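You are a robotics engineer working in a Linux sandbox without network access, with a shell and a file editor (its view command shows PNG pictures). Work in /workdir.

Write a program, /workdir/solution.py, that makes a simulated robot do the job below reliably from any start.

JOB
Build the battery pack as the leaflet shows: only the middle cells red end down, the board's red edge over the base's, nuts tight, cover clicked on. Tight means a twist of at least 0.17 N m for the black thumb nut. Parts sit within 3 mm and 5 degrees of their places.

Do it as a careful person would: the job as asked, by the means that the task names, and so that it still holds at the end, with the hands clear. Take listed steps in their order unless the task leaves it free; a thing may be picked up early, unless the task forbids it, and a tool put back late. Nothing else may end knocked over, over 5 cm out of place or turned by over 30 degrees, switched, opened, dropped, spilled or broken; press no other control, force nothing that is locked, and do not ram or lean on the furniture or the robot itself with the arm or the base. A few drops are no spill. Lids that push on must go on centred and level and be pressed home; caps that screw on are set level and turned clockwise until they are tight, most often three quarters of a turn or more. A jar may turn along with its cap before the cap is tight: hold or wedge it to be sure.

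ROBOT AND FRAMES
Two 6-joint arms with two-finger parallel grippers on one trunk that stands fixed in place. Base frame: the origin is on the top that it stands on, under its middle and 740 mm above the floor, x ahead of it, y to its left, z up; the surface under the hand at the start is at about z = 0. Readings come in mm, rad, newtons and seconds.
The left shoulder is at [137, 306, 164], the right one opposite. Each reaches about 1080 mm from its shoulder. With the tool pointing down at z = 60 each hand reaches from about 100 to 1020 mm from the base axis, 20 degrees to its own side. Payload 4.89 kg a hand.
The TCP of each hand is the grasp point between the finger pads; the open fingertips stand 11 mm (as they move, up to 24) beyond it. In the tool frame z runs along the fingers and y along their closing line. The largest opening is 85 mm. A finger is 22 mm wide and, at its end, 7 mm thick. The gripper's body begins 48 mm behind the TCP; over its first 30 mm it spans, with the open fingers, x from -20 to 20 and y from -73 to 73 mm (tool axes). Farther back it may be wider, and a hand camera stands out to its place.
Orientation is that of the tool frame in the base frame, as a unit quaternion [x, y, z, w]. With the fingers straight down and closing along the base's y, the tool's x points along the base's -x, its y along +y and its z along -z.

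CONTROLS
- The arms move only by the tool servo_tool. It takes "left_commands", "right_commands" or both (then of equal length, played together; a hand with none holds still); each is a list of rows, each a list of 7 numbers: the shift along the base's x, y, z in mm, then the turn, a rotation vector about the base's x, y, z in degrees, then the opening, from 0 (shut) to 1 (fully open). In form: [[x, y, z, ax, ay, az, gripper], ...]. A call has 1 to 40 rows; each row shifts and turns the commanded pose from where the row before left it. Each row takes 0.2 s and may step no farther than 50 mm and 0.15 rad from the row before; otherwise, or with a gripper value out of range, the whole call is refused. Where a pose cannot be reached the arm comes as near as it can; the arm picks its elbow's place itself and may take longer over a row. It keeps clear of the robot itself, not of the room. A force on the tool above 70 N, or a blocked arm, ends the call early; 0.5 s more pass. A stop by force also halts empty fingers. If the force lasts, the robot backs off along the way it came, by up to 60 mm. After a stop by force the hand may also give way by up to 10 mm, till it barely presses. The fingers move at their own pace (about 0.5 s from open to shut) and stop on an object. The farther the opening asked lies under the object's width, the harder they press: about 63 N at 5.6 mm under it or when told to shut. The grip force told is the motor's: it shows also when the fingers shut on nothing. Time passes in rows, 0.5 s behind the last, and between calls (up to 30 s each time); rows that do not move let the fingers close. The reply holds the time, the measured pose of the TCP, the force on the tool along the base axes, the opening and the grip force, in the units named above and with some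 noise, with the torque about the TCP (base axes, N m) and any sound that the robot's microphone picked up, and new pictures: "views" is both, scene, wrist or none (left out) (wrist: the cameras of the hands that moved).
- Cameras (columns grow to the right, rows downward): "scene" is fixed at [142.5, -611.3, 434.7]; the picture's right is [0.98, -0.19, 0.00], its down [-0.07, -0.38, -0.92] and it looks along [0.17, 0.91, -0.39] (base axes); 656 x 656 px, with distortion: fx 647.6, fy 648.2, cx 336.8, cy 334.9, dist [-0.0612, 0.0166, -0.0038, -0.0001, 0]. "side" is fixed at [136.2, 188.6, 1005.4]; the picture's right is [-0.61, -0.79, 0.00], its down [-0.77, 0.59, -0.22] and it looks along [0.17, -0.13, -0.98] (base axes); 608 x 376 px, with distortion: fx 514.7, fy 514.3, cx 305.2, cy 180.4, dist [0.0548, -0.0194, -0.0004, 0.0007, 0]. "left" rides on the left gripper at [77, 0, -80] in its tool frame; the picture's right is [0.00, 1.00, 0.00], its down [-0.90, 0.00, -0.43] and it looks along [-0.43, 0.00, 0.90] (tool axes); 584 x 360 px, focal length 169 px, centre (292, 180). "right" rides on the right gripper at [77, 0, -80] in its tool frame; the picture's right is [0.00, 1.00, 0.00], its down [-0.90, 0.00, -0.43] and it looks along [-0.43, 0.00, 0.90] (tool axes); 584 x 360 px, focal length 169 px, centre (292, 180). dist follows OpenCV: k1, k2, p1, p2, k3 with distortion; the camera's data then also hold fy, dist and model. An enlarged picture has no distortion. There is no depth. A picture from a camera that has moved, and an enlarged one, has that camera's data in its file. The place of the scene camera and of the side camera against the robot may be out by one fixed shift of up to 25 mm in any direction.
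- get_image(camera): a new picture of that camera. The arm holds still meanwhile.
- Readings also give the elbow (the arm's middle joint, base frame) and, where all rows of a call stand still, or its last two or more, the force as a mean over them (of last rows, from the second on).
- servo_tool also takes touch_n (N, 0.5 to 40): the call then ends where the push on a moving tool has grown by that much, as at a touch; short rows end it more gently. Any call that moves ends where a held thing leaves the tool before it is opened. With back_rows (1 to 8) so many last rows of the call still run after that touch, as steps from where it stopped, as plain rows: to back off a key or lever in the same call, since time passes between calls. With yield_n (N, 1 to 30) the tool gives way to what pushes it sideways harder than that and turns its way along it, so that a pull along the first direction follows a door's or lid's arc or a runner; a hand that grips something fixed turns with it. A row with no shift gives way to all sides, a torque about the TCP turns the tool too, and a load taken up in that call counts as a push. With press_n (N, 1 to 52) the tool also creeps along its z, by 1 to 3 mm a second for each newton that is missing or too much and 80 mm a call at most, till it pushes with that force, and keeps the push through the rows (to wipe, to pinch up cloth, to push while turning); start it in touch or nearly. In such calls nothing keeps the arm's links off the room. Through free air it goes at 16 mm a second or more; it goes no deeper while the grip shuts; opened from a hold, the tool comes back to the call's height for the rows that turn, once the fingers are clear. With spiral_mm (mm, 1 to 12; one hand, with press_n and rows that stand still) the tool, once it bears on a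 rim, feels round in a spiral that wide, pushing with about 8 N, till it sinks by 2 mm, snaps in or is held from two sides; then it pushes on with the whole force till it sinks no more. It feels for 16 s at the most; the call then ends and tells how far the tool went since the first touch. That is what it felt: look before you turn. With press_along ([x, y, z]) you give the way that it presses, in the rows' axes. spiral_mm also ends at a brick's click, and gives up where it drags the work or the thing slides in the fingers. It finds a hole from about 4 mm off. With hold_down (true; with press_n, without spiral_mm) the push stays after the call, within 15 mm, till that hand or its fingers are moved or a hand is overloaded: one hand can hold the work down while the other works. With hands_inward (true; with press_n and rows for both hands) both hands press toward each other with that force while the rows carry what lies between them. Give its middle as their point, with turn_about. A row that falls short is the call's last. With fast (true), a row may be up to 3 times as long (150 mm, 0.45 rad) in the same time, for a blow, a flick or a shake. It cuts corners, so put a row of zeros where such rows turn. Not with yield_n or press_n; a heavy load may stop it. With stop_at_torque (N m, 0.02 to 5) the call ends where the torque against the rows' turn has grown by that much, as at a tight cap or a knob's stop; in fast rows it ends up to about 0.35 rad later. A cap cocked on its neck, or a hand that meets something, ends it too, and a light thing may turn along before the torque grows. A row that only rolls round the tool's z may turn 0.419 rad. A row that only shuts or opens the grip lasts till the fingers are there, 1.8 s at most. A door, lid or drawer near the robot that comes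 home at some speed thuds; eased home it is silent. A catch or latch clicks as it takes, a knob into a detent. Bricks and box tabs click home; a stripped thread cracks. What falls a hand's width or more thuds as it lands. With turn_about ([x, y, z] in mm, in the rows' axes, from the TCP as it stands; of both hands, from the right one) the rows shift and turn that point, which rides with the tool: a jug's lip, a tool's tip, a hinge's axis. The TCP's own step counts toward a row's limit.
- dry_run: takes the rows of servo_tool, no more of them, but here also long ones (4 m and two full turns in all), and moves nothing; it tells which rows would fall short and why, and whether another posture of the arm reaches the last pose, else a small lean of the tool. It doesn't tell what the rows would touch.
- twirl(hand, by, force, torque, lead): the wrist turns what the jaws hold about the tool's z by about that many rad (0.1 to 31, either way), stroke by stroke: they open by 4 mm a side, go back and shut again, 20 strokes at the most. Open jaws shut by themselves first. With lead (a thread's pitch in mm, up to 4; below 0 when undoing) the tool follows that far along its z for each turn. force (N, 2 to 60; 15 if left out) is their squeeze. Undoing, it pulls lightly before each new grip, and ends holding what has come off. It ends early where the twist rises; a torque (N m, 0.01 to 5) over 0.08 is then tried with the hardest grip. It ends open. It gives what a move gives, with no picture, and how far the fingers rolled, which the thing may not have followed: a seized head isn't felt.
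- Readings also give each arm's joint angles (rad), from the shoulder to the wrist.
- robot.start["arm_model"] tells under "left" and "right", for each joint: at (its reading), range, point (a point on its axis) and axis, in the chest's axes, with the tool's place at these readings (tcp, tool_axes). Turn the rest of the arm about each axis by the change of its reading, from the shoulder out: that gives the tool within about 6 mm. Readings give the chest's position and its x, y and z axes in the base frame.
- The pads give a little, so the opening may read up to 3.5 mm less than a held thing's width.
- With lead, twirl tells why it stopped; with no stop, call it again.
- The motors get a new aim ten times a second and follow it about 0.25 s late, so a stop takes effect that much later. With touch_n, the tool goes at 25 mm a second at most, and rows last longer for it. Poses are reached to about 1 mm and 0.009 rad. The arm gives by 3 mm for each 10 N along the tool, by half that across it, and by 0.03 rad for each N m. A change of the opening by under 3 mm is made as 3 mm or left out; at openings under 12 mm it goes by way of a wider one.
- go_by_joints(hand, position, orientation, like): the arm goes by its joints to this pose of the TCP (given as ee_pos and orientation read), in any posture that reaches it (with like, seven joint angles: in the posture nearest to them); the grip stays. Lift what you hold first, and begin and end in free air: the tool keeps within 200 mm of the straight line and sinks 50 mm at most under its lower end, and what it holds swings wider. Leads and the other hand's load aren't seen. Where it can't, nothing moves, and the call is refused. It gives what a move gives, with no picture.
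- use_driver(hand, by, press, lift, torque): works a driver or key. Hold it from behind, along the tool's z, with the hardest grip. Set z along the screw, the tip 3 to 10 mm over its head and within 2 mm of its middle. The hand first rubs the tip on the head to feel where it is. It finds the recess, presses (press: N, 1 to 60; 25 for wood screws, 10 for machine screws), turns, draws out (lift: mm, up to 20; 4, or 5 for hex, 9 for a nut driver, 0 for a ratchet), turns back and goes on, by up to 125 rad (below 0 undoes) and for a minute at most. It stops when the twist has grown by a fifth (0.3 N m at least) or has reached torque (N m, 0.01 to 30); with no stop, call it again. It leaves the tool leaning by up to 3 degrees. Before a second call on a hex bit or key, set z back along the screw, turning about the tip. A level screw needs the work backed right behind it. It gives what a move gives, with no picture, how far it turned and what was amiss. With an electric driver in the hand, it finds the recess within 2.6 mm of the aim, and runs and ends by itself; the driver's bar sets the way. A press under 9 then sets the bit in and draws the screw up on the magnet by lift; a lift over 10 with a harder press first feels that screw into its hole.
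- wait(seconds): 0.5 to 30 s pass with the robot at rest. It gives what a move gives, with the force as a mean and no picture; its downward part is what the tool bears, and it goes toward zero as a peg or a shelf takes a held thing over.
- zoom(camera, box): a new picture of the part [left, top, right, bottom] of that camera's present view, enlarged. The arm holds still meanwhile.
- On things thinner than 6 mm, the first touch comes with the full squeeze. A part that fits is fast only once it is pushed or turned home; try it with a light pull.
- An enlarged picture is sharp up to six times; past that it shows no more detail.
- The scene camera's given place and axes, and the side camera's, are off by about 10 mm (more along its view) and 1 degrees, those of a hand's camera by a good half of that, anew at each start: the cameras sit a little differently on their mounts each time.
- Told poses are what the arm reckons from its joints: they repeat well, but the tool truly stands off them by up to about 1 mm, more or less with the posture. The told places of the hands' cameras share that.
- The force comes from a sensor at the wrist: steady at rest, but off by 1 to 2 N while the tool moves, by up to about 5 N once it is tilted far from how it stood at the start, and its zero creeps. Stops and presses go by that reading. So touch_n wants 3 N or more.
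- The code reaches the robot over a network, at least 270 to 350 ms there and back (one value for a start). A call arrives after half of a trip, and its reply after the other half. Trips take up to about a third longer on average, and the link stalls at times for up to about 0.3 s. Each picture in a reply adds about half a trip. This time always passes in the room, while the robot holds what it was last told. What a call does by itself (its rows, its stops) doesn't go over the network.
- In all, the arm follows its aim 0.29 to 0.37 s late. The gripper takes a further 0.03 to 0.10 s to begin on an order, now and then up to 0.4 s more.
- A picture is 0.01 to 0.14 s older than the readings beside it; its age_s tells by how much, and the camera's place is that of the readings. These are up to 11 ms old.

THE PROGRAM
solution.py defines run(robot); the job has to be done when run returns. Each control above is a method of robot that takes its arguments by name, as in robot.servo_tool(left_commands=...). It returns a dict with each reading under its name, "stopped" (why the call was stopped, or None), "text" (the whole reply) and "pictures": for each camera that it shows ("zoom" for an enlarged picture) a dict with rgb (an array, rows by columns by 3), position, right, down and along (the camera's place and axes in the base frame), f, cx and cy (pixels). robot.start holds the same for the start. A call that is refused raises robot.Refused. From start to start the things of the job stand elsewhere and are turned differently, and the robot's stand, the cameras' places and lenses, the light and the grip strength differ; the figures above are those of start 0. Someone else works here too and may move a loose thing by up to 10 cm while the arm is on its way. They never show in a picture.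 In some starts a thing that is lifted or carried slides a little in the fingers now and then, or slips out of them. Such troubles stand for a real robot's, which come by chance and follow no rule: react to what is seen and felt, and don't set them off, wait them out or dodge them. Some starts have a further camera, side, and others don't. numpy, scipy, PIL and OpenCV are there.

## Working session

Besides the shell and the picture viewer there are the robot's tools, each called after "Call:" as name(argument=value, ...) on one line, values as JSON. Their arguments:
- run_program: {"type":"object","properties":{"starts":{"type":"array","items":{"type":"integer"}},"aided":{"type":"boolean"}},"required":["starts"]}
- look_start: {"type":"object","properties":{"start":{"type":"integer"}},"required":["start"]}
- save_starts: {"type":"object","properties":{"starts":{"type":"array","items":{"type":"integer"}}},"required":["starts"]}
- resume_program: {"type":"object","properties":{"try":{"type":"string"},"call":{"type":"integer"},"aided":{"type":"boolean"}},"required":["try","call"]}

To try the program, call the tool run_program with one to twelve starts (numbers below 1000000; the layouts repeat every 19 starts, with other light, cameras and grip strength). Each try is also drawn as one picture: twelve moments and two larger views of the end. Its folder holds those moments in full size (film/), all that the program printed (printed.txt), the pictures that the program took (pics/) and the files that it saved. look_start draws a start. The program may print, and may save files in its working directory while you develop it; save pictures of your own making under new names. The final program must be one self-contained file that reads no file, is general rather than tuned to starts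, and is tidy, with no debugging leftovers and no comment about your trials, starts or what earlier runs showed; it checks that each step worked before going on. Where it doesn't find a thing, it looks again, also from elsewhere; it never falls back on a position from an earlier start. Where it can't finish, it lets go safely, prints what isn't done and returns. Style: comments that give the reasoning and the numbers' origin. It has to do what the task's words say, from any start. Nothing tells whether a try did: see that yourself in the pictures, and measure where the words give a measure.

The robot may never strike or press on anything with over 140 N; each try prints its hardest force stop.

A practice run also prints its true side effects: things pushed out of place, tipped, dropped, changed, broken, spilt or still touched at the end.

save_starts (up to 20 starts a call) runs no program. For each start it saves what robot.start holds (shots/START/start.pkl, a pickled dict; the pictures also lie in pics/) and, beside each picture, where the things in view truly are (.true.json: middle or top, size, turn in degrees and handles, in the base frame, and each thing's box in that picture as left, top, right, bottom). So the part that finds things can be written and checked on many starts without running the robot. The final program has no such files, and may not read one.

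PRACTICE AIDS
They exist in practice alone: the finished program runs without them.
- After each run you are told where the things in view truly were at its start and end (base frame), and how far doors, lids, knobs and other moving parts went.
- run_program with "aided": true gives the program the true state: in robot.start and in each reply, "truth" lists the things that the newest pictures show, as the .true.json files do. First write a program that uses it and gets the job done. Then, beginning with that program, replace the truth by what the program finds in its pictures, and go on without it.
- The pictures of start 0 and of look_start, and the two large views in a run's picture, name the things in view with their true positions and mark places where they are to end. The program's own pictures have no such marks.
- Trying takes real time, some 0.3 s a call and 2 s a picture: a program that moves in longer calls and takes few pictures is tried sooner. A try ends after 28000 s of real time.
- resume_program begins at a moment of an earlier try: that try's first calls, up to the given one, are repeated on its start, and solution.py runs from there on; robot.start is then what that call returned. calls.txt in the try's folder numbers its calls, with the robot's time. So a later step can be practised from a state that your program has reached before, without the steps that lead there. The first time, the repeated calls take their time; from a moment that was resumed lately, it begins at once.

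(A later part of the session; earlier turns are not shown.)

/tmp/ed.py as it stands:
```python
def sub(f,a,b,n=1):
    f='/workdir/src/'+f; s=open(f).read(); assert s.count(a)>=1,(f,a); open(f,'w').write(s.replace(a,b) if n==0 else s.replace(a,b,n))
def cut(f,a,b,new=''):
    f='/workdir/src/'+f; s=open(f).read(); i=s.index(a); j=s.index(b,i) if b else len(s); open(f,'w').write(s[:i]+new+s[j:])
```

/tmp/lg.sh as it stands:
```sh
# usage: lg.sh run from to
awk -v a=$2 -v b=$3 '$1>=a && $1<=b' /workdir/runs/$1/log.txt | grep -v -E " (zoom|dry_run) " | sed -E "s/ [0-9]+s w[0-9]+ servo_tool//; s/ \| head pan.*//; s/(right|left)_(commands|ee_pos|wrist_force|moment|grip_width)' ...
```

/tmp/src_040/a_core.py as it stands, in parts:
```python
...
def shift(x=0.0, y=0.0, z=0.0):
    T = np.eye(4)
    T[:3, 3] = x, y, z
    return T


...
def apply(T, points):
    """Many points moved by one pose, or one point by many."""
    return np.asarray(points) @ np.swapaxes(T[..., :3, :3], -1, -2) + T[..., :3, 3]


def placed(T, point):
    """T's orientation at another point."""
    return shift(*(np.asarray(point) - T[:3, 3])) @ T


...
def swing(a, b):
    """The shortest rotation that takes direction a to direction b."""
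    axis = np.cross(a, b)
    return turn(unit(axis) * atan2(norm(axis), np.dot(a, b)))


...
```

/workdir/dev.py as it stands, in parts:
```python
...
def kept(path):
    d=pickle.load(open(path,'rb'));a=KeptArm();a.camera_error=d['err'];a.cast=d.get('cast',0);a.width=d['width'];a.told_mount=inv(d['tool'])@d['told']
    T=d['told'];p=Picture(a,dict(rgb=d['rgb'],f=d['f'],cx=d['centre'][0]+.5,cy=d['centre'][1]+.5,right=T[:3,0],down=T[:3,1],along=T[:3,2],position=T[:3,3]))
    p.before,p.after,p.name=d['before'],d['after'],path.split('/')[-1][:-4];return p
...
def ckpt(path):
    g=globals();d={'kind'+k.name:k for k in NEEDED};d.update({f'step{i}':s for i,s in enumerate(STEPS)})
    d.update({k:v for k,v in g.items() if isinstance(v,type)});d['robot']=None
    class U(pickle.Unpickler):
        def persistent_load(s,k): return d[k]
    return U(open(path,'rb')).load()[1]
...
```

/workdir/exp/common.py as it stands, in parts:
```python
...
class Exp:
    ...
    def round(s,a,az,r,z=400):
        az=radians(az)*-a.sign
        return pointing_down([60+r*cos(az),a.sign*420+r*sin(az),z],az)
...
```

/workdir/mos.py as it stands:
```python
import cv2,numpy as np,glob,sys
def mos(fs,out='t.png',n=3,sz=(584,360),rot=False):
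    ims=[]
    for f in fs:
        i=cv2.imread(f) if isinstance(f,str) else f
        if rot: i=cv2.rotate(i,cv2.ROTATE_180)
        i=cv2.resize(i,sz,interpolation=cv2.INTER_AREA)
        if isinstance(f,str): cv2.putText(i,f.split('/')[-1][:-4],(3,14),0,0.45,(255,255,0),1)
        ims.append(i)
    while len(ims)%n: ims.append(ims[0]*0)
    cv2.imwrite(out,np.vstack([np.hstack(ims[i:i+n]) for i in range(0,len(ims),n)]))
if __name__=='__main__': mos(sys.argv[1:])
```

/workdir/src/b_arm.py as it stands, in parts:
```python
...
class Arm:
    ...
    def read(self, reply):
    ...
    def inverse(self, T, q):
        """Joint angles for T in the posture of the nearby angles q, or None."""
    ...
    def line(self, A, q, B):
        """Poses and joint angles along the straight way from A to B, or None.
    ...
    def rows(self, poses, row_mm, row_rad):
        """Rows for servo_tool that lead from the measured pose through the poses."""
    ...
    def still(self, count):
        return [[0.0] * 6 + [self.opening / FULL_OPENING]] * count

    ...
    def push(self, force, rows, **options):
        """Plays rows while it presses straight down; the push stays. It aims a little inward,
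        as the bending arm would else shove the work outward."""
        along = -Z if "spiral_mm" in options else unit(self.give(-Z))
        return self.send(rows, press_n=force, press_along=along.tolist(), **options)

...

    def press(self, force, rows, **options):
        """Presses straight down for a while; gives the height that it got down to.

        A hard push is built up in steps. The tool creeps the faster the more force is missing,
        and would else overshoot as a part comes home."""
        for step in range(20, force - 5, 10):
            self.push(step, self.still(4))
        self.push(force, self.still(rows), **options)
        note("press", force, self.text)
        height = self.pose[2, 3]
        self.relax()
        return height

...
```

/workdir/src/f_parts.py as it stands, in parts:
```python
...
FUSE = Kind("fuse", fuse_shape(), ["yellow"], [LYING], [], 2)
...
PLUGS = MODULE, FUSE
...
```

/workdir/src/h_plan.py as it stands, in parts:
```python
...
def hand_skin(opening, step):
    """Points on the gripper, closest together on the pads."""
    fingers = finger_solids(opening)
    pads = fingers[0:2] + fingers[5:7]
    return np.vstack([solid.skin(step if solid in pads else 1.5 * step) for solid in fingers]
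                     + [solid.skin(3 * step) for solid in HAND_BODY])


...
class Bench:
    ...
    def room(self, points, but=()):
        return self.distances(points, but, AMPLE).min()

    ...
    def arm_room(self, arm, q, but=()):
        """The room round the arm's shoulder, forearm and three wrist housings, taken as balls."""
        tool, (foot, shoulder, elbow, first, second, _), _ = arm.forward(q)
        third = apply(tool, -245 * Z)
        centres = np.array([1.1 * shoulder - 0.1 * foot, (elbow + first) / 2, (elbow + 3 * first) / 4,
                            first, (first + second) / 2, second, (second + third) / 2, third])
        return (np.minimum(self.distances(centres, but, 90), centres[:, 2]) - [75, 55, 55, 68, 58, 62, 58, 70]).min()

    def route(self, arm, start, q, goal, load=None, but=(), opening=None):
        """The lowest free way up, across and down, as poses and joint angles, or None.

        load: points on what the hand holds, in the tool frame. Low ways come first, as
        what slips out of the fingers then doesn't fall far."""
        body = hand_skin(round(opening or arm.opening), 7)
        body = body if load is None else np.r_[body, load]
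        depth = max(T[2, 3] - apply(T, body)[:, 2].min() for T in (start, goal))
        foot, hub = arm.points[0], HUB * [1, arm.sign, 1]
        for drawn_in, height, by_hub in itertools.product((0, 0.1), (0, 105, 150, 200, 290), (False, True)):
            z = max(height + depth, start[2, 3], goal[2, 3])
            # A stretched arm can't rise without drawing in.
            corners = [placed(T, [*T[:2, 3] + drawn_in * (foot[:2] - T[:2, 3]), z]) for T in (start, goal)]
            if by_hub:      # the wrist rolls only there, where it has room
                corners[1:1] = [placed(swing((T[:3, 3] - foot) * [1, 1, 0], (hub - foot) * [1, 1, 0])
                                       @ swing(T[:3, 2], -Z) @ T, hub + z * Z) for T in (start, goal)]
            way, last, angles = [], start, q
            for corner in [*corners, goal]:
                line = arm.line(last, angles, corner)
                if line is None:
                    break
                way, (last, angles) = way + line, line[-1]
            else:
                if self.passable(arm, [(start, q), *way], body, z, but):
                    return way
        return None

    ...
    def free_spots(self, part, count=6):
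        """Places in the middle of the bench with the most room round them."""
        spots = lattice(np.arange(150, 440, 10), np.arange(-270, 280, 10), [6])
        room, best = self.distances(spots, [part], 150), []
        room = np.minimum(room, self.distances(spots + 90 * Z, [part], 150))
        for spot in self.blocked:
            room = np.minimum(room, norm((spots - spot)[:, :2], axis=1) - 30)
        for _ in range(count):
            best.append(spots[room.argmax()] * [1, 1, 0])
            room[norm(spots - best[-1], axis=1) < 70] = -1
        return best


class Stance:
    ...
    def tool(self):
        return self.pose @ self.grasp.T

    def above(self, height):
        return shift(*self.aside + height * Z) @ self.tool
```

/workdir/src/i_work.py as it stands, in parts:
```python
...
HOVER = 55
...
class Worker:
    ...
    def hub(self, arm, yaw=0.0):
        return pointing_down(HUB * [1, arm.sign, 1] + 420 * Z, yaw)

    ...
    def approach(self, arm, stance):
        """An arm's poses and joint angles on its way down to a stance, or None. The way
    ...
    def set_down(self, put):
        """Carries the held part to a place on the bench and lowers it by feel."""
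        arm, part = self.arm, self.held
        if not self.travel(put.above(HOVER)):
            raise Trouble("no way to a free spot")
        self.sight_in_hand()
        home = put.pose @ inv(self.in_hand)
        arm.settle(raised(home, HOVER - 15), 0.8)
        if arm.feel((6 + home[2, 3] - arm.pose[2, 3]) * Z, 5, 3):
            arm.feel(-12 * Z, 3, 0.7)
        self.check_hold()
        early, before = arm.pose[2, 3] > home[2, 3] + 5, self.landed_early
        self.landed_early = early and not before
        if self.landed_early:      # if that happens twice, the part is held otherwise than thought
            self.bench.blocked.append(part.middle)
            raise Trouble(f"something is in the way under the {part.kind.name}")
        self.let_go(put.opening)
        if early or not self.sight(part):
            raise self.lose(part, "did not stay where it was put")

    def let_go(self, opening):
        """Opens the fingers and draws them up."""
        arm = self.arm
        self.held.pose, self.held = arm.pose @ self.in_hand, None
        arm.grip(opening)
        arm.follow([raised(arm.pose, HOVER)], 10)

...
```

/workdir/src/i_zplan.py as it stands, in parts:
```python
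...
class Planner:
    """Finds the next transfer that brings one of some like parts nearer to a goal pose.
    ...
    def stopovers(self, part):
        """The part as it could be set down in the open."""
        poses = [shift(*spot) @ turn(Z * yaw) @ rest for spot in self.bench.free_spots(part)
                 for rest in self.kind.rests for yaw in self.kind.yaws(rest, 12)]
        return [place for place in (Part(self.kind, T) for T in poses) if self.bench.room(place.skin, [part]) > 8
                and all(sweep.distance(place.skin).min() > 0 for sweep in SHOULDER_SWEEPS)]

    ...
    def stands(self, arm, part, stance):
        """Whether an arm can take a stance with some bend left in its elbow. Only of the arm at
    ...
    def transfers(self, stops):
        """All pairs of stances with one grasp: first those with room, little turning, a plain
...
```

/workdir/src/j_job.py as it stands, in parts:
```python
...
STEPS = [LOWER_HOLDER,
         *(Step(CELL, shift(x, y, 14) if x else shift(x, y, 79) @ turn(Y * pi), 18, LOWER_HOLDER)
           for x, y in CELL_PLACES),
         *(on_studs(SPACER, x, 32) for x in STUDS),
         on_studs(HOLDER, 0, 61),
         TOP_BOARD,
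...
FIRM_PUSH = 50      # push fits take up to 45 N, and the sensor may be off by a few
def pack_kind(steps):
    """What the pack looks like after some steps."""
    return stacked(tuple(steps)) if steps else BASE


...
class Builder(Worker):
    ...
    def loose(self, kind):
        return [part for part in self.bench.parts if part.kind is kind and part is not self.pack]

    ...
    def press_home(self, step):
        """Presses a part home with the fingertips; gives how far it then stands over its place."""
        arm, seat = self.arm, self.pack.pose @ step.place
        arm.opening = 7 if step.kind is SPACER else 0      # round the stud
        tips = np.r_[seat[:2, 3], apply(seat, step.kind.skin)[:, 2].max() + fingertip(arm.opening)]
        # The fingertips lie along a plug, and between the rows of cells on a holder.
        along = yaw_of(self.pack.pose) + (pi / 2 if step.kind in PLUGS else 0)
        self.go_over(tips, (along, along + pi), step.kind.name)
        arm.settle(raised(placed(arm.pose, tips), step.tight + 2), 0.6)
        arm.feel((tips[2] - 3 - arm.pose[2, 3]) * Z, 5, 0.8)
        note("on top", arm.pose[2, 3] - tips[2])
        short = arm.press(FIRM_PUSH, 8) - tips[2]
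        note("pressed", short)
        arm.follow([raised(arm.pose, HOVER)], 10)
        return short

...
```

```bash
cd /workdir; bash /tmp/lg.sh 044_start22 857 893 330 | grep press_n | sed -E 's/press_along: \[(.{6})[0-9e-]*, (.{6})[0-9e-]*, [^]]*\]/\1 \2/; s/sum \[[^]]*\]//' ; bash /tmp/lg.sh 044_start25 1036 1056 330 | grep press_n | sed -E 's/press_along: \[(.{6})[0-9e-]*, (.{6})[0-9e-]*, [^]]*\]/\1 \2/; s/sum \[[^]]*\]//'; awk '$1>=846 && $1<=862' runs/044_start23/log.txt | cut -c1-330 | sed -E 's/  +/ /g'
```

```text
859 {4 rows  g0.0, press_n: 20, -0.080 -0.121} => [194.4, 20.7, 133.3] | [-2.6, -1.6, 19.8] | [0.0, 0.04, 0.05] | 0.0
860 {4 rows  g0.0, press_n: 30, -0.079 -0.118} => [193.6, 20.1, 132.9] | [-5.2, -1.0, 31.4] | [-0.02, -0.03, 0.09] | 0.0
861 {4 rows  g0.0, press_n: 40, -0.080 -0.118} => [193.7, 20.2, 132.7] | [-6.0, -2.8, 41.5] | [-0.14, 0.05, 0.1] | 0.0
862 {8 rows  g0.0, press_n: 50, -0.079 -0.119} => [193.0, 20.3, 132.5] | [-6.2, -2.5, 50.5] | [-0.13, 0.15, 0.12] | 0.0
874 {4 rows  g0.0, press_n: 20, -0.081 -0.120} => [194.8, 19.7, 132.8] | [-1.7, -2.5, 21.1] | [0.02, -0.08, 0.06] | 0.0
875 {4 rows  g0.0, press_n: 30, -0.080 -0.119} => [194.5, 19.7, 132.7] | [-2.2, -4.1, 29.5] | [-0.08, -0.04, 0.07] | 0.0
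876 {4 rows  g0.0, press_n: 40, -0.080 -0.119} => [194.8, 19.6, 132.6] | [-3.1, -4.0, 41.4] | [-0.05, 0.04, 0.08] | 0.0
877 {8 rows  g0.0, press_n: 50, -0.080 -0.118} => [195.3, 19.6, 132.4] | [-2.9, -5.8, 51.3] | [-0.12, 0.05, 0.07] | 0.0
889 {4 rows  g0.0, press_n: 20, -0.082 -0.121} => [195.2, 20.8, 132.5] | [-2.2, -2.1, 19.4] | [0.01, -0.22, 0.07] | 0.0
890 {4 rows  g0.0, press_n: 30, -0.081 -0.120} => [195.0, 20.7, 132.5] | [-3.2, -1.5, 31.8] | [-0.02, -0.2, 0.05] | 0.0
891 {4 rows  g0.0, press_n: 40, -0.080 -0.119} => [195.8, 20.5, 131.4] | [-0.5, -3.0, 38.9] | [-0.06, -0.14, 0.05] | 0.0
892 {8 rows  g0.0, press_n: 50, -0.080 -0.120} => [197.4, 20.6, 128.3] | [4.8, -3.1, 50.4] | [-0.13, -0.21, 0.04] | 0.0 | heard: snap
1037 {4 rows  g0.0, press_n: 20, -0.090 -0.106} => [279.9, 51.7, 133.1] | [-3.4, -1.5, 20.3] | [-0.05, 0.1, 0.0] | 0.0
1038 {4 rows  g0.0, press_n: 30, -0.090 -0.106} => [279.5, 51.8, 132.9] | [-4.4, -2.4, 32.0] | [-0.14, 0.07, 0.01] | 0.0
1039 {4 rows  g0.0, press_n: 40, -0.089 -0.106} => [279.2, 52.0, 132.9] | [-6.1, -1.8, 41.1] | [-0.14, 0.18, 0.02] | 0.0
1040 {8 rows  g0.0, press_n: 50, -0.090 -0.105} => [278.9, 52.3, 132.7] | [-7.9, -3.9, 51.1] | [-0.2, 0.24, 0.03] | 0.0
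1052 {4 rows  g0.0, press_n: 20, -0.090 -0.107} => [281.1, 51.4, 132.7] | [-0.9, -1.4, 20.3] | [0.07, 0.01, 0.01] | 0.0
1053 {4 rows  g0.0, press_n: 30, -0.089 -0.106} => [281.0, 51.3, 132.5] | [-1.0, -2.4, 31.5] | [-0.03, 0.03, 0.01] | 0.0
1054 {4 rows  g0.0, press_n: 40, -0.088 -0.105} => [281.5, 51.5, 128.5] | [1.1, -2.6, 34.6] | [-0.04, -0.07, 0.0] | 0.0 | heard: snap
1055 {8 rows  g0.0, press_n: 50, -0.088 -0.107} => [282.4, 51.3, 128.3] | [3.4, -3.8, 51.6] | [-0.15, -0.07, 0.01] | 0.0
846 1434s w2378 dry_run {'right_commands': '12 rows sum [-13.23 7.68 -54.36 -79.53 -4.69 162.41] g29.0'} => every row is in reach
847 1434s w2378 dry_run {'right_commands': '10 rows sum [139.37 -65.1 33.16 47.8 -43.42 111.39] g29.0'} => every row is in reach
848 1434s w2380 dry_run {'right_commands': '12 rows sum [-13.23 7.68 -54.36 -79.53 -4.69 162.41] g29.0'} => every row is in reach
849 1434s w2380 dry_run {'right_commands': '10 rows sum [139.37 -65.1 33.16 47.8 -43.42 111.39] g29.0'} => every row is in reach
850 1434s w2393 dry_run {'right_commands': '5 rows sum [ -0.28 0.1 -54.97 0.1 -0.5 -0.07] g29.0'} => every row is in reach
851 1434s w2393 dry_run {'right_commands': '8 rows sum [136.6 -19.02 32.99 -43.89 -24.15 -50.5 ] g29.0'} => every row is in reach
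852 1434s w2394 dry_run {'right_commands': '8 rows sum [136.6 -19.02 32.99 -43.89 -24.15 -50.5 ] g29.0'} => every row is in reach
853 1434s w2394 dry_run {'right_commands': '8 rows sum [136.51 -17.76 30.42 -53.57 -28.79 -47.84] g29.0'} => every row is in reach
854 1434s w2394 dry_run {'right_commands': '8 rows sum [136.51 -17.76 30.42 -53.57 -28.79 -47.84] g29.0'} => every row is in reach
855 1434s w2395 dry_run {'right_commands': '10 rows sum [139.26 -63.06 35.4 37.36 -34.48 116.15] g29.0'} => every row is in reach
856 1434s w2395 dry_run {'right_commands': '10 rows sum [139.26 -63.06 35.4 37.36 -34.48 116.15] g29.0'} => every row is in reach
857 1434s w2396 dry_run {'right_commands': '12 rows sum [-13.36 6.95 -54.37 -79.61 -5.11 162.72] g29.0'} => every row is in reach
858 1434s w2397 dry_run {'right_commands': '5 rows sum [ -0.37 -0.55 -54.98 0.1 -0.5 0.27] g29.0'} => every row is in reach
859 1452s w2397 servo_tool {'right_commands': '1 rows sum [0. 0. 0. 0. 0. 0.] g39.0'} => right_ee_pos: [150.8, 100.3, 80.1] | right_wrist_force: [-0.7, -0.7, 0.3] | right_moment: [0.12, -0.09, -0.02] | right_grip_width: 38.9
860 1452s w2398 dry_run {'right_commands': '4 rows sum [ -0.28 0.1 -54.87 0.1 -0.5 -0.07] g39.0'} => every row is in reach
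861 1452s w2398 dry_run {'right_commands': '6 rows sum [-0.37 -0.55 0.12 0.1 -0.5 0.27] g39.0'} => every row is in reach
862 1455s w2399 servo_tool {'right_commands': '5 rows sum [-0.28 0.1 0.13 0.1 -0.5 -0.07] g39.0'} => right_ee_pos: [150.8, 101.1, 80.2] | right_wrist_force: [-0.3, -0.9, 0.0] | right_moment: [0.15, -0.03, -0.01] | right_grip_width: 38.9
```

```bash
cd /workdir; export OMP_NUM_THREADS=1; cat /tmp/p2.py | head -40; sed -n 150,200p src/f_parts.py; cat src/a_core.py | head -40; cat exp/devrun.py
```

```text
import dev
from dev import *
import time,os
msgs=[]
dev.note=lambda *a:msgs.append(a)
def seg(a,b,n=8): return np.linspace(a,b,n)
def links(a,q):
    T,P,ax=a.forward(q);el=P[2]+ax[2]*((P[1]-P[2])@ax[2])
    return dict(foot=seg(P[0]*[1,1,0],P[0]),sh=seg(P[0],P[1]),up=seg(P[1],el,20),fore=seg(P[2],P[3],20),w1=seg(P[3],P[4]),w2=seg(P[4],P[5]),w3=seg(P[5],apply(T,-100*Z)),hand=seg(apply(T,-100*Z),T[:3,3]),cam=apply(T,[[85,0,-92]]))
TH={('hand','ssh'):102,('w2','sup'):141,('w3','ssh'):158,('w2','trunk0'):90,('hand','sup'):95,('w3','trunk0'):105,('w3','sup'):150,('cam','ssh'):105,('fore','oup'):262,('hand','ofoot'):113,('w3','ofoot'):153,('w2','oup'):132,('w1','osh'):178,('cam','ofoot'):115,('w1','trunk1'):60}
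def model_ok(a,o,q):
    K=links(a,q);ob={'o'+k:v for k,v in o.items()};ob.update({'s'+k:v for k,v in K.items()});ob['trunk0']=seg([0,0,0],[0,0,100]);ob['trunk1']=seg([0,0,100],[0,0,300])
    return all(((K[k][:,None]-ob[n])**2).sum(2).min()>t*t for (k,n),t in TH.items())
def setup(n):
    d=pickle.load(open(glob.glob(f'/workdir/runs/01[12]_start{n}/data.pkl')[0],'rb'));start=d['start'];del d
    cl,kn=stored(n)
    tree = KDTree(cl);_, c = connected_components(tree.sparse_distance_matrix(tree, 15, output_type="coo_matrix"));cl=cl[np.bincount(c)[c] > 25]
    b=Builder(FakeRobot(start));b.bench.parts=[Part(p.kind,p.kind.rested(p.pose)) for p in kn];kn=b.bench.parts;b.bench.set_relief(cl);b.pack=[p for p in kn if p.kind is BASE][0];b.cl=cl
    b.arm=b.arms[0];b.dry=0;b.line=[]
    def go(a,T): a.q=a.line(a.pose,a.q,T)[-1][1];a.pose=T
    for a,o in (b.arms,b.arms[::-1]):
        O=links(o,np.radians([50,0,25,25,90,0]))
        def clear(poses,a=a,O=O):
            b.dry+=1;q=a.q
            for T in poses:
                q=a.inverse(T,q)
                if q is None or not model_ok(a,O,q): return False
            return True
        a.clear_of_robot=clear;a.grip=lambda o,a=a:setattr(a,"opening",o)
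        a.follow=lambda poses,mm=0,a=a:[go(a,T) for T in poses]
        go(a,b.hub(a))
    def use(a):
        if a is not b.arm: b.arm=a;a.pose=b.hub(a);a.q=a.inverse(a.pose,a.q_model);b.line.append('>'+a.side[0])
    b.use=use
    def take(part,pick): b.held=part;b.in_hand=inv(pick.grasp.T);b.arm.width=pick.grasp.width;return True
    def set_down(put):
        ok=b.travel(put.above(HOVER));b.held.pose=put.pose;b.line.append(f'RELAY-{b.held.kind.name[:3]}{msgs[-1][4]}(p{msgs[-1][6]})@{put.pose[0,3]:.0f},{put.pose[1,3]:.0f}'+('' if ok else '!!'));b.held=None
    b.pick_up,b.set_down,b.check_hold=take,set_down,lambda:0
    return b
def play(b,until=16):
        repeats = (self.symmetry or count) if abs(rest[2, 2]) > 0.9 else 1
        return np.arange(max(1, count // repeats)) * 2 * pi / count


UPRIGHT, OVER, LYING = 0 * X, pi * X, pi / 2 * Y
BASE = Kind("base", base_shape(), ["red"], [UPRIGHT], [], 1)
STUD = Kind("stud", stud_shape(), ["grey"], [UPRIGHT], [], 0)
HOLDER = Kind("holder", holder_shape(), ["white"], [UPRIGHT], [], 2)
# Cells stand on the bench or 6 mm higher in their rack; the board may lean on its cradle.
CELL = Kind("cell", cell_shape(), ["teal", "red"], [UPRIGHT, OVER], [LYING], 0, [(0, 0), (6, 0)])
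SPACER = Kind("spacer", spacer_shape(), ["blue"], [UPRIGHT], [LYING], 0)
BOARD = Kind("board", board_shape(), ["green"], [UPRIGHT], [], 1, [(0, 0), (14, 0), (11, 10), (11, -10)], (6, 8))
NUT = Kind("nut", nut_shape(), ["black"], [UPRIGHT], [OVER], 0)
MODULE = Kind("module", module_shape(), ["purple"], [LYING, -LYING], [OVER], 1)
FUSE = Kind("fuse", fuse_shape(), ["yellow"], [LYING], [], 2)
COVER = Kind("cover", cover_shape(), ["orange"], [UPRIGHT, pi / 2 * X], [], 2)
PLUGS = MODULE, FUSE
NEEDED = {COVER: 1, BOARD: 1, HOLDER: 2, CELL: 6, BASE: 1, SPACER: 2, MODULE: 1, FUSE: 1, NUT: 2}


class Part:
    """One real part and where it is thought to be."""

    def __init__(self, kind, pose):
        self.kind, self.pose = kind, pose

    @property
    def middle(self):
        return apply(self.pose, self.kind.middle)

    @property
    def skin(self):
        return apply(self.pose, self.kind.skin)

    @property
    def solids(self):
        return [solid.moved(self.pose) for solid in self.kind.shape.solids]

    def distance(self, points):
        return np.min([solid.distance(points) for solid in self.solids], axis=0)

    def overlaps(self, other):
        distance = norm(self.middle - other.middle)
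        if distance > self.kind.radius + other.kind.radius:
            return False
        return distance < 12 or min(self.distance(other.skin).min(), other.distance(self.skin).min()) < -3


"""Builds the battery pack of the leaflet with two arms and their hand cameras.

All lengths are in mm, angles in rad unless they go through radians(), forces in N.
A pose is a 4 x 4 matrix. Sizes of parts and of the gripper were measured in enlarged
pictures from several sides.
"""
import itertools
from copy import copy
from functools import cached_property, lru_cache
from math import acos, atan2, ceil, cos, pi, radians, sin

import cv2
import numpy as np
from numpy.linalg import inv, norm
from scipy import ndimage
from scipy.sparse.csgraph import connected_components
from scipy.spatial import KDTree
from scipy.spatial.transform import Rotation

X, Y, Z = np.eye(3)


class Trouble(Exception):
    """A step did not go as planned; the caller looks again and retries."""


class GiveUp(Exception):
    """A step can't be done, and trying again would not help."""


# ---------------------------------------------------------------------------------------
# Poses
# ---------------------------------------------------------------------------------------

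def shift(x=0.0, y=0.0, z=0.0):
    T = np.eye(4)
    T[:3, 3] = x, y, z
    return T


# ---- development wrapper
import pickle, io, os, json, time, traceback
CFG = json.load(open('/workdir/cfg.json'))
LOG = open('log.txt', 'w'); NOTE = open('notes.txt', 'w')
np.set_printoptions(precision=2, suppress=True, linewidth=200)
class Spy:
    def __init__(s, robot): s.r = robot; s.n = 0; s.start = robot.start; s.Refused = robot.Refused; s.t = 0; s.pic = 0
    def __getattr__(s, name):
        f = getattr(s.r, name)
        def call(**k):
            s.n += 1
            a = {x: (f'{len(v)} rows sum {np.array(v)[:, :6].sum(0)} g{v[-1][6]*85:.1f}' if x.endswith('commands') else v) for x, v in k.items() if x != 'views'}
            try: r = f(**k)
            except s.Refused as e: print(s.n, name, a, 'REFUSED', e, file=LOG, flush=True); raise
            s.t = r.get('time_s', s.t)
            side = k.get('hand') or ('left' if 'left_commands' in k else 'right')
            keep = [l for l in r['text'].split('\n') if not l.startswith(('left_', 'right_', 'chest', 'time_s')) and 'joints allow' not in l or l.startswith(tuple(side + x for x in ('_ee_pos', '_wrist_f', '_moment', '_grip_w')))]
            print(s.n, f'{s.t:.0f}s w{time.time() - T00:.0f}', name, a, '=>', ' | '.join(keep) if name != 'zoom' else '', file=LOG, flush=True)
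            return r
        return call
SPY = None; T00 = time.time()
def note(*a):
    if len(a) >= 6 and isinstance(a[4], np.ndarray) and a[4].shape == (4, 4):
        A, B = a[4], a[5]; R = a[8][:3, :3] if len(a) > 8 else np.eye(3)
        s = f'{a[0]} {a[1]} {a[2]:.2f} {a[3]:.2f} at {B[:3,3].round(1)} d {(B[:3,3]-A[:3,3])@R} r {np.degrees(rotvec_of(B@inv(A)))@R}'
        if len(a) > 6:
            p = a[6]; im = p.rgb[..., ::-1].copy(); m = EdgeMatch(p, a[7].shape, B, 0.5)
            for u, f, o in zip(p.project(apply(B, m.local)), m.found, m.offsets):
                cv2.circle(im, tuple(int(v) for v in u * 8), 8, (0, 255, 0) if f and abs(o) < 1.2 else (255, 0, 255), -1, cv2.LINE_AA, 3)
            name = f'n{SPY.n:04d}_{a[0].replace(" ","")}_{a[7].name}'
            cv2.imwrite(name + '.jpg', im)
            if CFG.get('keep'): pickle.dump(dict(rgb=p.rgb, f=p.f, centre=p.centre, told=p.told, tool=p.tool, err=p.arm.camera_error, cast=p.arm.cast, width=p.arm.width, before=A, after=B), open(name + '.pkl', 'wb'))
    else:
        s = ' '.join(f'{x:.2f}' if isinstance(x, float) else (' | '.join(l for l in x.split('\n') if not l.startswith(('left_', 'right_', 'chest', 'time_s')) and 'joints allow' not in l) if isinstance(x, str) else str(x)) for x in a)
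    print(SPY.n, f'{SPY.t:.0f}s w{time.time() - T00:.0f}', s, file=NOTE, flush=True)
def singles():
    d = {'kind' + k.name: k for k in NEEDED}; d.update({f'step{i}': s for i, s in enumerate(STEPS)})
    d.update({k: v for k, v in globals().items() if isinstance(v, type) and v.__module__ == Arm.__module__})
    d['robot'] = SPY
    return d
def save(b, name):
    ids = {id(v): k for k, v in singles().items()}
    class P(pickle.Pickler):
        def persistent_id(s, o): return ids.get(id(o))
    P(open(name + '.ckpt', 'wb')).dump((SPY.n, b)); print(SPY.n, 'CHECKPOINT', name, file=NOTE, flush=True)
def restore(path):
    d = singles()
    class U(pickle.Unpickler):
        def persistent_load(s, k): return d[k]
    SPY.n, b = U(open(path, 'rb')).load(); return b
def run(robot):
    global SPY
    SPY = Spy(robot); t0 = time.time()
    try:
        if CFG.get('resume'):
            b = restore(CFG['resume']); b.__dict__.setdefault('tight', []); b.__dict__.setdefault('landed_early', False); b.bench.__dict__.setdefault('blocked', []); [(a.__dict__.setdefault('clicked', False), a.__dict__.setdefault('cast', 0)) for a in b.arms]; b.pack.kind = pack_kind(b.done); exec(CFG.get('fix', ''), dict(globals(), b=b)); r = SPY.wait(seconds=0.5)
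            if CFG.get('call'): SPY.n = CFG['call'] + 1; [a.read(r) for a in b.arms]
            assert all(norm(a.pose[:3, 3] - r[a.side + '_ee_pos']) < 2 for a in b.arms), 'checkpoint does not match'
        else: b = Builder(SPY); b.persist(b.take_stock); note('stock', [(p.kind.name, p.middle.round().tolist()) for p in b.bench.parts]); save(b, 'stock'); b.persist(b.place_base); save(b, 's00')
        if CFG.get('exec'): exec(open(CFG['exec']).read(), dict(globals(), b=b)); return
        for step in STEPS[len(b.done):CFG.get('until', 99)]:
            b.persist(b.attempt, step); save(b, f's{len(b.done):02d}')
        if len(b.done) == len(STEPS): b.withdraw(); print('BUILT')
    except Exception: print(traceback.format_exc()[-700:])
    finally: print('calls', SPY.n, 'sim', round(SPY.t), 'wall', round(time.time() - t0))
```

```bash
cd /workdir; export OMP_NUM_THREADS=1; cat > /tmp/b.py <<'E'
exec(open('dev.py').read())
def note(*a): print(a)
b=ckpt('runs/044_start23/s13.ckpt'); b.pack.kind=pack_kind(b.done)
f=b.loose(FUSE)[0]; p=kept('runs/044_start23/n0845_sight_fuse.pkl'); f.pose=p.after
a=b.arms[0]; b.arm=a; hub=b.hub(a); q=a.inverse(hub,a.q_model); a.q=a.line(hub,q,p.tool)[-1][1]; a.pose=p.tool; a.opening=29
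for x in b.arms: x.clear_of_robot=lambda poses:True
print(np.degrees(a.q))
P=Planner(b,b.bench,[f],b.pack.pose@STEPS[13].place,2.5)
for part,pick,put,place in P.transfers(0):
    if P.stands(a,part,pick) and P.stands(a,part,put):
        there=b.bench.route(a,a.pose,a.q,pick.above(HOVER),opening=pick.opening)
        way=b.approach(a,pick)
        print(pick.tool[:3,3],pick.tool[:3,2],pick.play,bool(there),[round(b.bench.arm_room(a,q,[part])) for T,q in way],[round(b.bench.room(apply(T,hand_skin(39,7)),[part])) for T,q in way])
        for h in (0,20,55,90,130,200): T=pick.above(h);q=a.inverse(T,way[-1][1]);print(h,q is not None and round(b.bench.arm_room(a,q,[part])),round(b.bench.room(apply(T,hand_skin(39,7)),[part])),q is not None and np.degrees(q).round())
E
python - < /tmp/b.py
```

```text
[ 65.18  15.1  114.77 129.46  89.59  95.45]
[137.57 107.98  25.84] [ 0.61 -0.36 -0.71] 11.5 False [11, 11, 6, -11, -24, -28, -20, -9, 3, 11, 11, 11] [15, 15, 15, 15, 15, 15, 15, 15, 15, 15, 15, 15]
0 11 15 [ 84.  34. 102. 113. 130. -57.]
20 11 15 [ 84.  32. 101. 111. 130. -57.]
55 11 15 [ 84.  29. 100. 106. 130. -57.]
90 11 15 [ 84.  26.  98. 102. 130. -57.]
130 11 15 [ 84.  23.  96.  96. 130. -57.]
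200 11 15 [ 84.  19.  90.  87. 130. -57.]
[137.57 107.98  25.84] [ 0.61 -0.36 -0.71] 11.5 False [11, 11, 6, -11, -24, -28, -20, -9, 3, 11, 11, 11] [15, 15, 15, 15, 15, 15, 15, 15, 15, 15, 15, 15]
0 11 15 [ 84.  34. 102. 113. 130. -57.]
20 11 15 [ 84.  32. 101. 111. 130. -57.]
55 11 15 [ 84.  29. 100. 106. 130. -57.]
90 11 15 [ 84.  26.  98. 102. 130. -57.]
130 11 15 [ 84.  23.  96.  96. 130. -57.]
200 11 15 [ 84.  19.  90.  87. 130. -57.]
[137.57 107.98  25.84] [ 0.61 -0.36 -0.71] 11.5 False [11, 11, 6, -11, -24, -28, -20, -9, 3, 11, 11, 11] [15, 15, 15, 15, 15, 15, 15, 15, 15, 15, 15, 15]
0 11 15 [ 84.  34. 102. 113. 130. -57.]
20 11 15 [ 84.  32. 101. 111. 130. -57.]
55 11 15 [ 84.  29. 100. 106. 130. -57.]
90 11 15 [ 84.  26.  98. 102. 130. -57.]
130 11 15 [ 84.  23.  96.  96. 130. -57.]
200 11 15 [ 84.  19.  90.  87. 130. -57.]
[137.57 107.98  25.84] [ 0.61 -0.36 -0.71] 11.5 False [11, 11, 6, -11, -24, -28, -20, -9, 3, 11, 11, 11] [15, 15, 15, 15, 15, 15, 15, 15, 15, 15, 15, 15]
0 11 15 [ 84.  34. 102. 113. 130. -57.]
20 11 15 [ 84.  32. 101. 111. 130. -57.]
55 11 15 [ 84.  29. 100. 106. 130. -57.]
90 11 15 [ 84.  26.  98. 102. 130. -57.]
130 11 15 [ 84.  23.  96.  96. 130. -57.]
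200 11 15 [ 84.  19.  90.  87. 130. -57.]
```

```bash
cd /workdir; export OMP_NUM_THREADS=1; python - <<'E'
s=open('/tmp/b.py').read().split('        way=b.approach')[0]+'''        op=b.bench.passable
        def pas(arm,way,body,z,but):
            print(round(z),[round(b.bench.arm_room(arm,q,but)) for T,q in way],[round(min(b.bench.room(apply(T,body),but),apply(T,body)[:,2].min())) for T,q in way]);return op(arm,way,body,z,but)
        b.bench.passable=pas
        b.bench.route(a,a.pose,a.q,pick.above(HOVER),opening=pick.opening);break
'''
exec(s)
E
```

```text
[ 65.18  15.1  114.77 129.46  89.59  95.45]
81 [11, 11, 6, -11, -24, -28, -20, -9, 3, 11, 11] [15, 15, 15, 15, 15, 15, 15, 15, 15, 15, 15]
81 [11, 11, 11, 11, 11, 11, 11, 11, 11, 11, 11, 11, 11, 11, 11, 11, -2, -57, 11, 11] [15, 15, 15, 15, 15, 15, 15, 15, 15, 15, 15, 15, 15, 15, 15, 15, 15, 15, 15, 15]
129 [11, 11, 6, -11, -24, -28, -20, -9, 3, 11, 11] [15, 15, 15, 15, 15, 15, 15, 15, 15, 15, 15]
129 [11, 11, 11, 11, 11, 11, 11, 11, 11, 11, 11, 11, 11, 11, 11, 11, -2, -57, 11, 11] [15, 15, 15, 15, 15, 15, 15, 15, 15, 15, 15, 15, 15, 15, 15, 15, 15, 15, 15, 15]
174 [11, 11, 11, 6, -11, -24, -28, -20, -9, 3, 11, 11, 11] [15, 15, 15, 15, 15, 15, 15, 15, 15, 15, 15, 15, 15]
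174 [11, 11, 11, 11, 11, 11, 11, 11, 11, 11, 11, 11, 11, 11, 11, 11, 11, -2, -57, 11, 11, 11] [15, 15, 15, 15, 15, 15, 15, 15, 15, 15, 15, 15, 15, 15, 15, 15, 15, 15, 15, 15, 15, 15]
224 [11, 11, 11, 6, -11, -24, -28, -20, -9, 3, 11, 11, 11] [15, 15, 15, 15, 15, 15, 15, 15, 15, 15, 15, 15, 15]
224 [11, 11, 11, 11, 11, 11, 11, 11, 11, 11, 11, 11, 11, 11, 11, 11, 11, -2, -57, 11, 11, 11] [15, 15, 15, 15, 15, 15, 15, 15, 15, 15, 15, 15, 15, 15, 15, 15, 15, 15, 15, 15, 15, 15]
314 [11, 11, 11, 11, 6, -11, -24, -28, -20, -9, 3, 11, 11, 11, 11] [15, 15, 15, 15, 15, 15, 15, 15, 15, 15, 15, 15, 15, 15, 15]
314 [11, 11, 11, 11, 11, 11, 11, 11, 11, 11, 11, 11, 11, 11, 11, 11, 11, 11, -2, -57, 11, 11, 11, 11] [15, 15, 15, 15, 15, 15, 15, 15, 15, 15, 15, 15, 15, 15, 15, 15, 15, 15, 15, 15, 15, 15, 15, 15]
81 [11, 11, -5, -22, -39, -55, -71, -61, -49, -37, 11] [15, 15, 15, 1, -4, 11, 15, 1, -3, -5, 15]
81 [11, 11, 11, 11, 11, 11, 11, 11, 11, 11, 11, 11, 11, 11, 11, 11, -64, -37, 11] [15, 15, 15, 15, 15, 15, 15, 15, 15, 15, 15, 15, 15, 15, 15, 15, 15, -5, 15]
129 [11, 11, -5, -22, -39, -55, -71, -61, -49, -37, 11] [15, 15, 15, 1, -4, 11, 15, 15, 15, 14, 15]
129 [11, 11, 11, 11, 11, 11, 11, 11, 11, 11, 11, 11, 11, 11, 11, 11, -64, -37, 11] [15, 15, 15, 15, 15, 15, 15, 15, 15, 15, 15, 15, 15, 15, 15, 15, 15, 14, 15]
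174 [11, 11, 11, -5, -22, -39, -55, -71, -61, -49, -37, -11, 11] [15, 15, 15, 15, 1, -4, 11, 15, 15, 15, 14, 15, 15]
174 [11, 11, 11, 11, 11, 11, 11, 11, 11, 11, 11, 11, 11, 11, 11, 11, 11, -64, -37, -11, 11] [15, 15, 15, 15, 15, 15, 15, 15, 15, 15, 15, 15, 15, 15, 15, 15, 15, 15, 14, 15, 15]
224 [11, 11, 11, -5, -22, -39, -55, -71, -61, -49, -37, -11, 11] [15, 15, 15, 15, 1, -4, 11, 15, 15, 15, 14, 15, 15]
224 [11, 11, 11, 11, 11, 11, 11, 11, 11, 11, 11, 11, 11, 11, 11, 11, 11, -64, -37, -11, 11] [15, 15, 15, 15, 15, 15, 15, 15, 15, 15, 15, 15, 15, 15, 15, 15, 15, 15, 14, 15, 15]
314 [11, 11, 11, 11, -5, -22, -39, -55, -71, -61, -49, -37, -20, -2, 11] [15, 15, 15, 15, 15, 1, -4, 11, 15, 15, 15, 14, 15, 15, 15]
314 [11, 11, 11, 11, 11, 11, 11, 11, 11, 11, 11, 11, 11, 11, 11, 11, 11, 11, -64, -37, -20, -2, 11] [15, 15, 15, 15, 15, 15, 15, 15, 15, 15, 15, 15, 15, 15, 15, 15, 15, 15, 15, 14, 15, 15, 15]
```

```bash
cd /workdir; export OMP_NUM_THREADS=1; cat > /tmp/a.py <<'E'
exec(open('/tmp/ed.py').read())
sub('h_plan.py','''        for drawn_in, height, by_hub in itertools.product((0, 0.1), (0, 105, 150, 200, 290), (False, True)):
''','''        # It may go by way of the hub, where the wrist has room to roll, upright or as it leans.
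        detours = [], [swing(T[:3, 2], -Z) @ T for T in (start, goal)], [start, goal]
        for drawn_in, height, detour in itertools.product((0, 0.1), (0, 105, 150, 200, 290), detours):
''')
cut('h_plan.py','            if by_hub:      # the wrist rolls only','            way, last, angles = [], start, q','''            corners[1:1] = [placed(swing((end[:3, 3] - foot) * [1, 1, 0], (hub - foot) * [1, 1, 0]) @ T, hub + z * Z)
                            for T, end in zip(detour, (start, goal))]
''')
sub('h_plan.py','for spot in self.blocked:','for spot in self.blocked + part.stopovers:')
sub('f_parts.py','''        self.kind, self.pose = kind, pose
''','''        self.kind, self.pose = kind, pose
        self.stopovers = []      # where it was set down before; doing so again would gain nothing
''')
sub('i_work.py','''        self.let_go(put.opening)
        if early or''','''        self.let_go(put.opening)
        part.stopovers = [*part.stopovers[-2:], part.middle]
        if early or''')
cut('b_arm.py','    def press(self','        self.push(force, self.still(rows), **options)','''    def press(self, force, rows, tipping=0 * X, **options):
        """Presses straight down for a while; gives the height that it got down to.

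        A hard push is built up in steps. The tool creeps the faster the more force is missing,
        and would else overshoot as a part comes home.

        tipping: the direction in which a plug that is half in can lean over, which jams it.
        The push then slants as the plug does, and the fingers right it till it has clicked.
        Its lever is 20 mm, of which the arm's own give accounts for some 8."""
        idle, move = self.force, 0 * X
        for step in range(20, force - 4, 5):
            self.push(step, self.rows([shift(*move) @ self.pose], 4, 1) + self.still(4))
            slant = 0 if self.clicked else (self.force - idle) @ tipping / step
            move = -np.clip(12 * slant, -1.2, 1.2) * tipping
''')
sub('j_job.py','''        short = arm.press(FIRM_PUSH, 8) - tips[2]
''','''        short = arm.press(FIRM_PUSH, 8, seat[:3, 0] * (step.kind in PLUGS)) - tips[2]
''')
E
python - < /tmp/a.py; cat /tmp/ed.py; grep -n "def route" -A28 src/h_plan.py | tail -20; grep -n "def press" -A22 src/b_arm.py | tail -9; python - < /tmp/b.py | head -3; sed -i "s/b.pack.kind = pack_kind(b.done);/b.pack.kind = pack_kind(b.done); [p.__dict__.setdefault('stopovers', []) for p in b.bench.parts];/" exp/devrun.py; grep -n -B8 -A3 TROUBLE runs/044_start20/notes.txt | cut -c1-150
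```

```text
def sub(f,a,b,n=1):
    f='/workdir/src/'+f; s=open(f).read(); assert s.count(a)>=1,(f,a); open(f,'w').write(s.replace(a,b) if n==0 else s.replace(a,b,n))
def cut(f,a,b,new=''):
    f='/workdir/src/'+f; s=open(f).read(); i=s.index(a); j=s.index(b,i) if b else len(s); open(f,'w').write(s[:i]+new+s[j:])
143-        # It may go by way of the hub, where the wrist has room to roll, upright or as it leans.
144-        detours = [], [swing(T[:3, 2], -Z) @ T for T in (start, goal)], [start, goal]
145-        for drawn_in, height, detour in itertools.product((0, 0.1), (0, 105, 150, 200, 290), detours):
146-            z = max(height + depth, start[2, 3], goal[2, 3])
147-            # A stretched arm can't rise without drawing in.
148-            corners = [placed(T, [*T[:2, 3] + drawn_in * (foot[:2] - T[:2, 3]), z]) for T in (start, goal)]
149-            corners[1:1] = [placed(swing((end[:3, 3] - foot) * [1, 1, 0], (hub - foot) * [1, 1, 0]) @ T, hub + z * Z)
150-                            for T, end in zip(detour, (start, goal))]
151-            way, last, angles = [], start, q
152-            for corner in [*corners, goal]:
153-                line = arm.line(last, angles, corner)
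154-                if line is None:
155-                    break
156-                way, (last, angles) = way + line, line[-1]
157-            else:
158-                if self.passable(arm, [(start, q), *way], body, z, but):
159-                    return way
160-        return None
161-
162-    def passable(self, arm, way, body, z, but):
204-        self.push(force, self.still(rows), **options)
205-        note("press", force, self.text)
206-        height = self.pose[2, 3]
207-        self.relax()
208-        return height
209-
210-    def grip(self, opening):
211-        self.opening = float(np.clip(opening, 0, FULL_OPENING))
212-        self.send(self.still(1))
[ 65.18  15.1  114.77 129.46  89.59  95.45]
[137.57 107.98  25.84] [ 0.61 -0.36 -0.71] 11.5 False [11, 11, 6, -11, -24, -28, -20, -9, 3, 11, 11, 11] [15, 15, 15, 15, 15, 15, 15, 15, 15, 15, 15, 15]
0 11 15 [ 84.  34. 102. 113. 130. -57.]
189-779 1252s w2125 stroke True 0.38 [ 0.5  -0.8  -0.72] 23.20 [ 1.  -2.   7.5] [-0.18 -0.15  0.03]
190-786 1266s w2153 stroke True 0.00 [ 1.2  -0.1  -0.42] 23.20 [5.  3.  6.3] [-0.11  0.09  0.03]
191-794 1281s w2182 bit 0.03 0.70 [ 0.4  -0.4  -5.22] 23.20 [ 1.1 -3.3 18.7]
192-795 1283s w2190 bit 0.05 0.94 [ 0.4  -0.2  -5.32] 23.20 [ 0.6 -3.4 19.1]
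193-803 1297s w2222 bit 0.01 0.77 [ 0.5  -0.3  -5.32] 23.20 [ 0.9 -3.4 21.3]
194-804 1299s w2229 bit -0.02 0.94 [ 0.5  -0.2  -5.52] 23.20 [ 0.6 -3.6 21.2]
195-812 1313s w2261 bit 0.05 0.86 [-0.1   0.5  -4.82] 23.20 [-0.9  0.8 19. ]
196-813 1315s w2269 bit 0.08 0.94 [-0.1   0.6  -4.82] 23.20 [-1.1  0.7 20.1]
197:821 1327s w2325 TROUBLE the fingers met something by the nut
198-824 1333s w2333 sight pack 0.84 0.73 at [239.9 108.1   0.1] d [ 1.76 -2.09 -0.22] r [ 0.39 -0.14 -3.06]
199-824 1333s w2333 on pack nut 0.96 0.99 at [286.6 108.7  80.3] d [-0.01  0.68 -0.59] r [-0.44 -0.99  0.54]
200-845 1366s w2359 bit 0.12 0.55 [-0.2  -0.7  -5.02] 24.40 [-1.6 -0.8 19.9]
```

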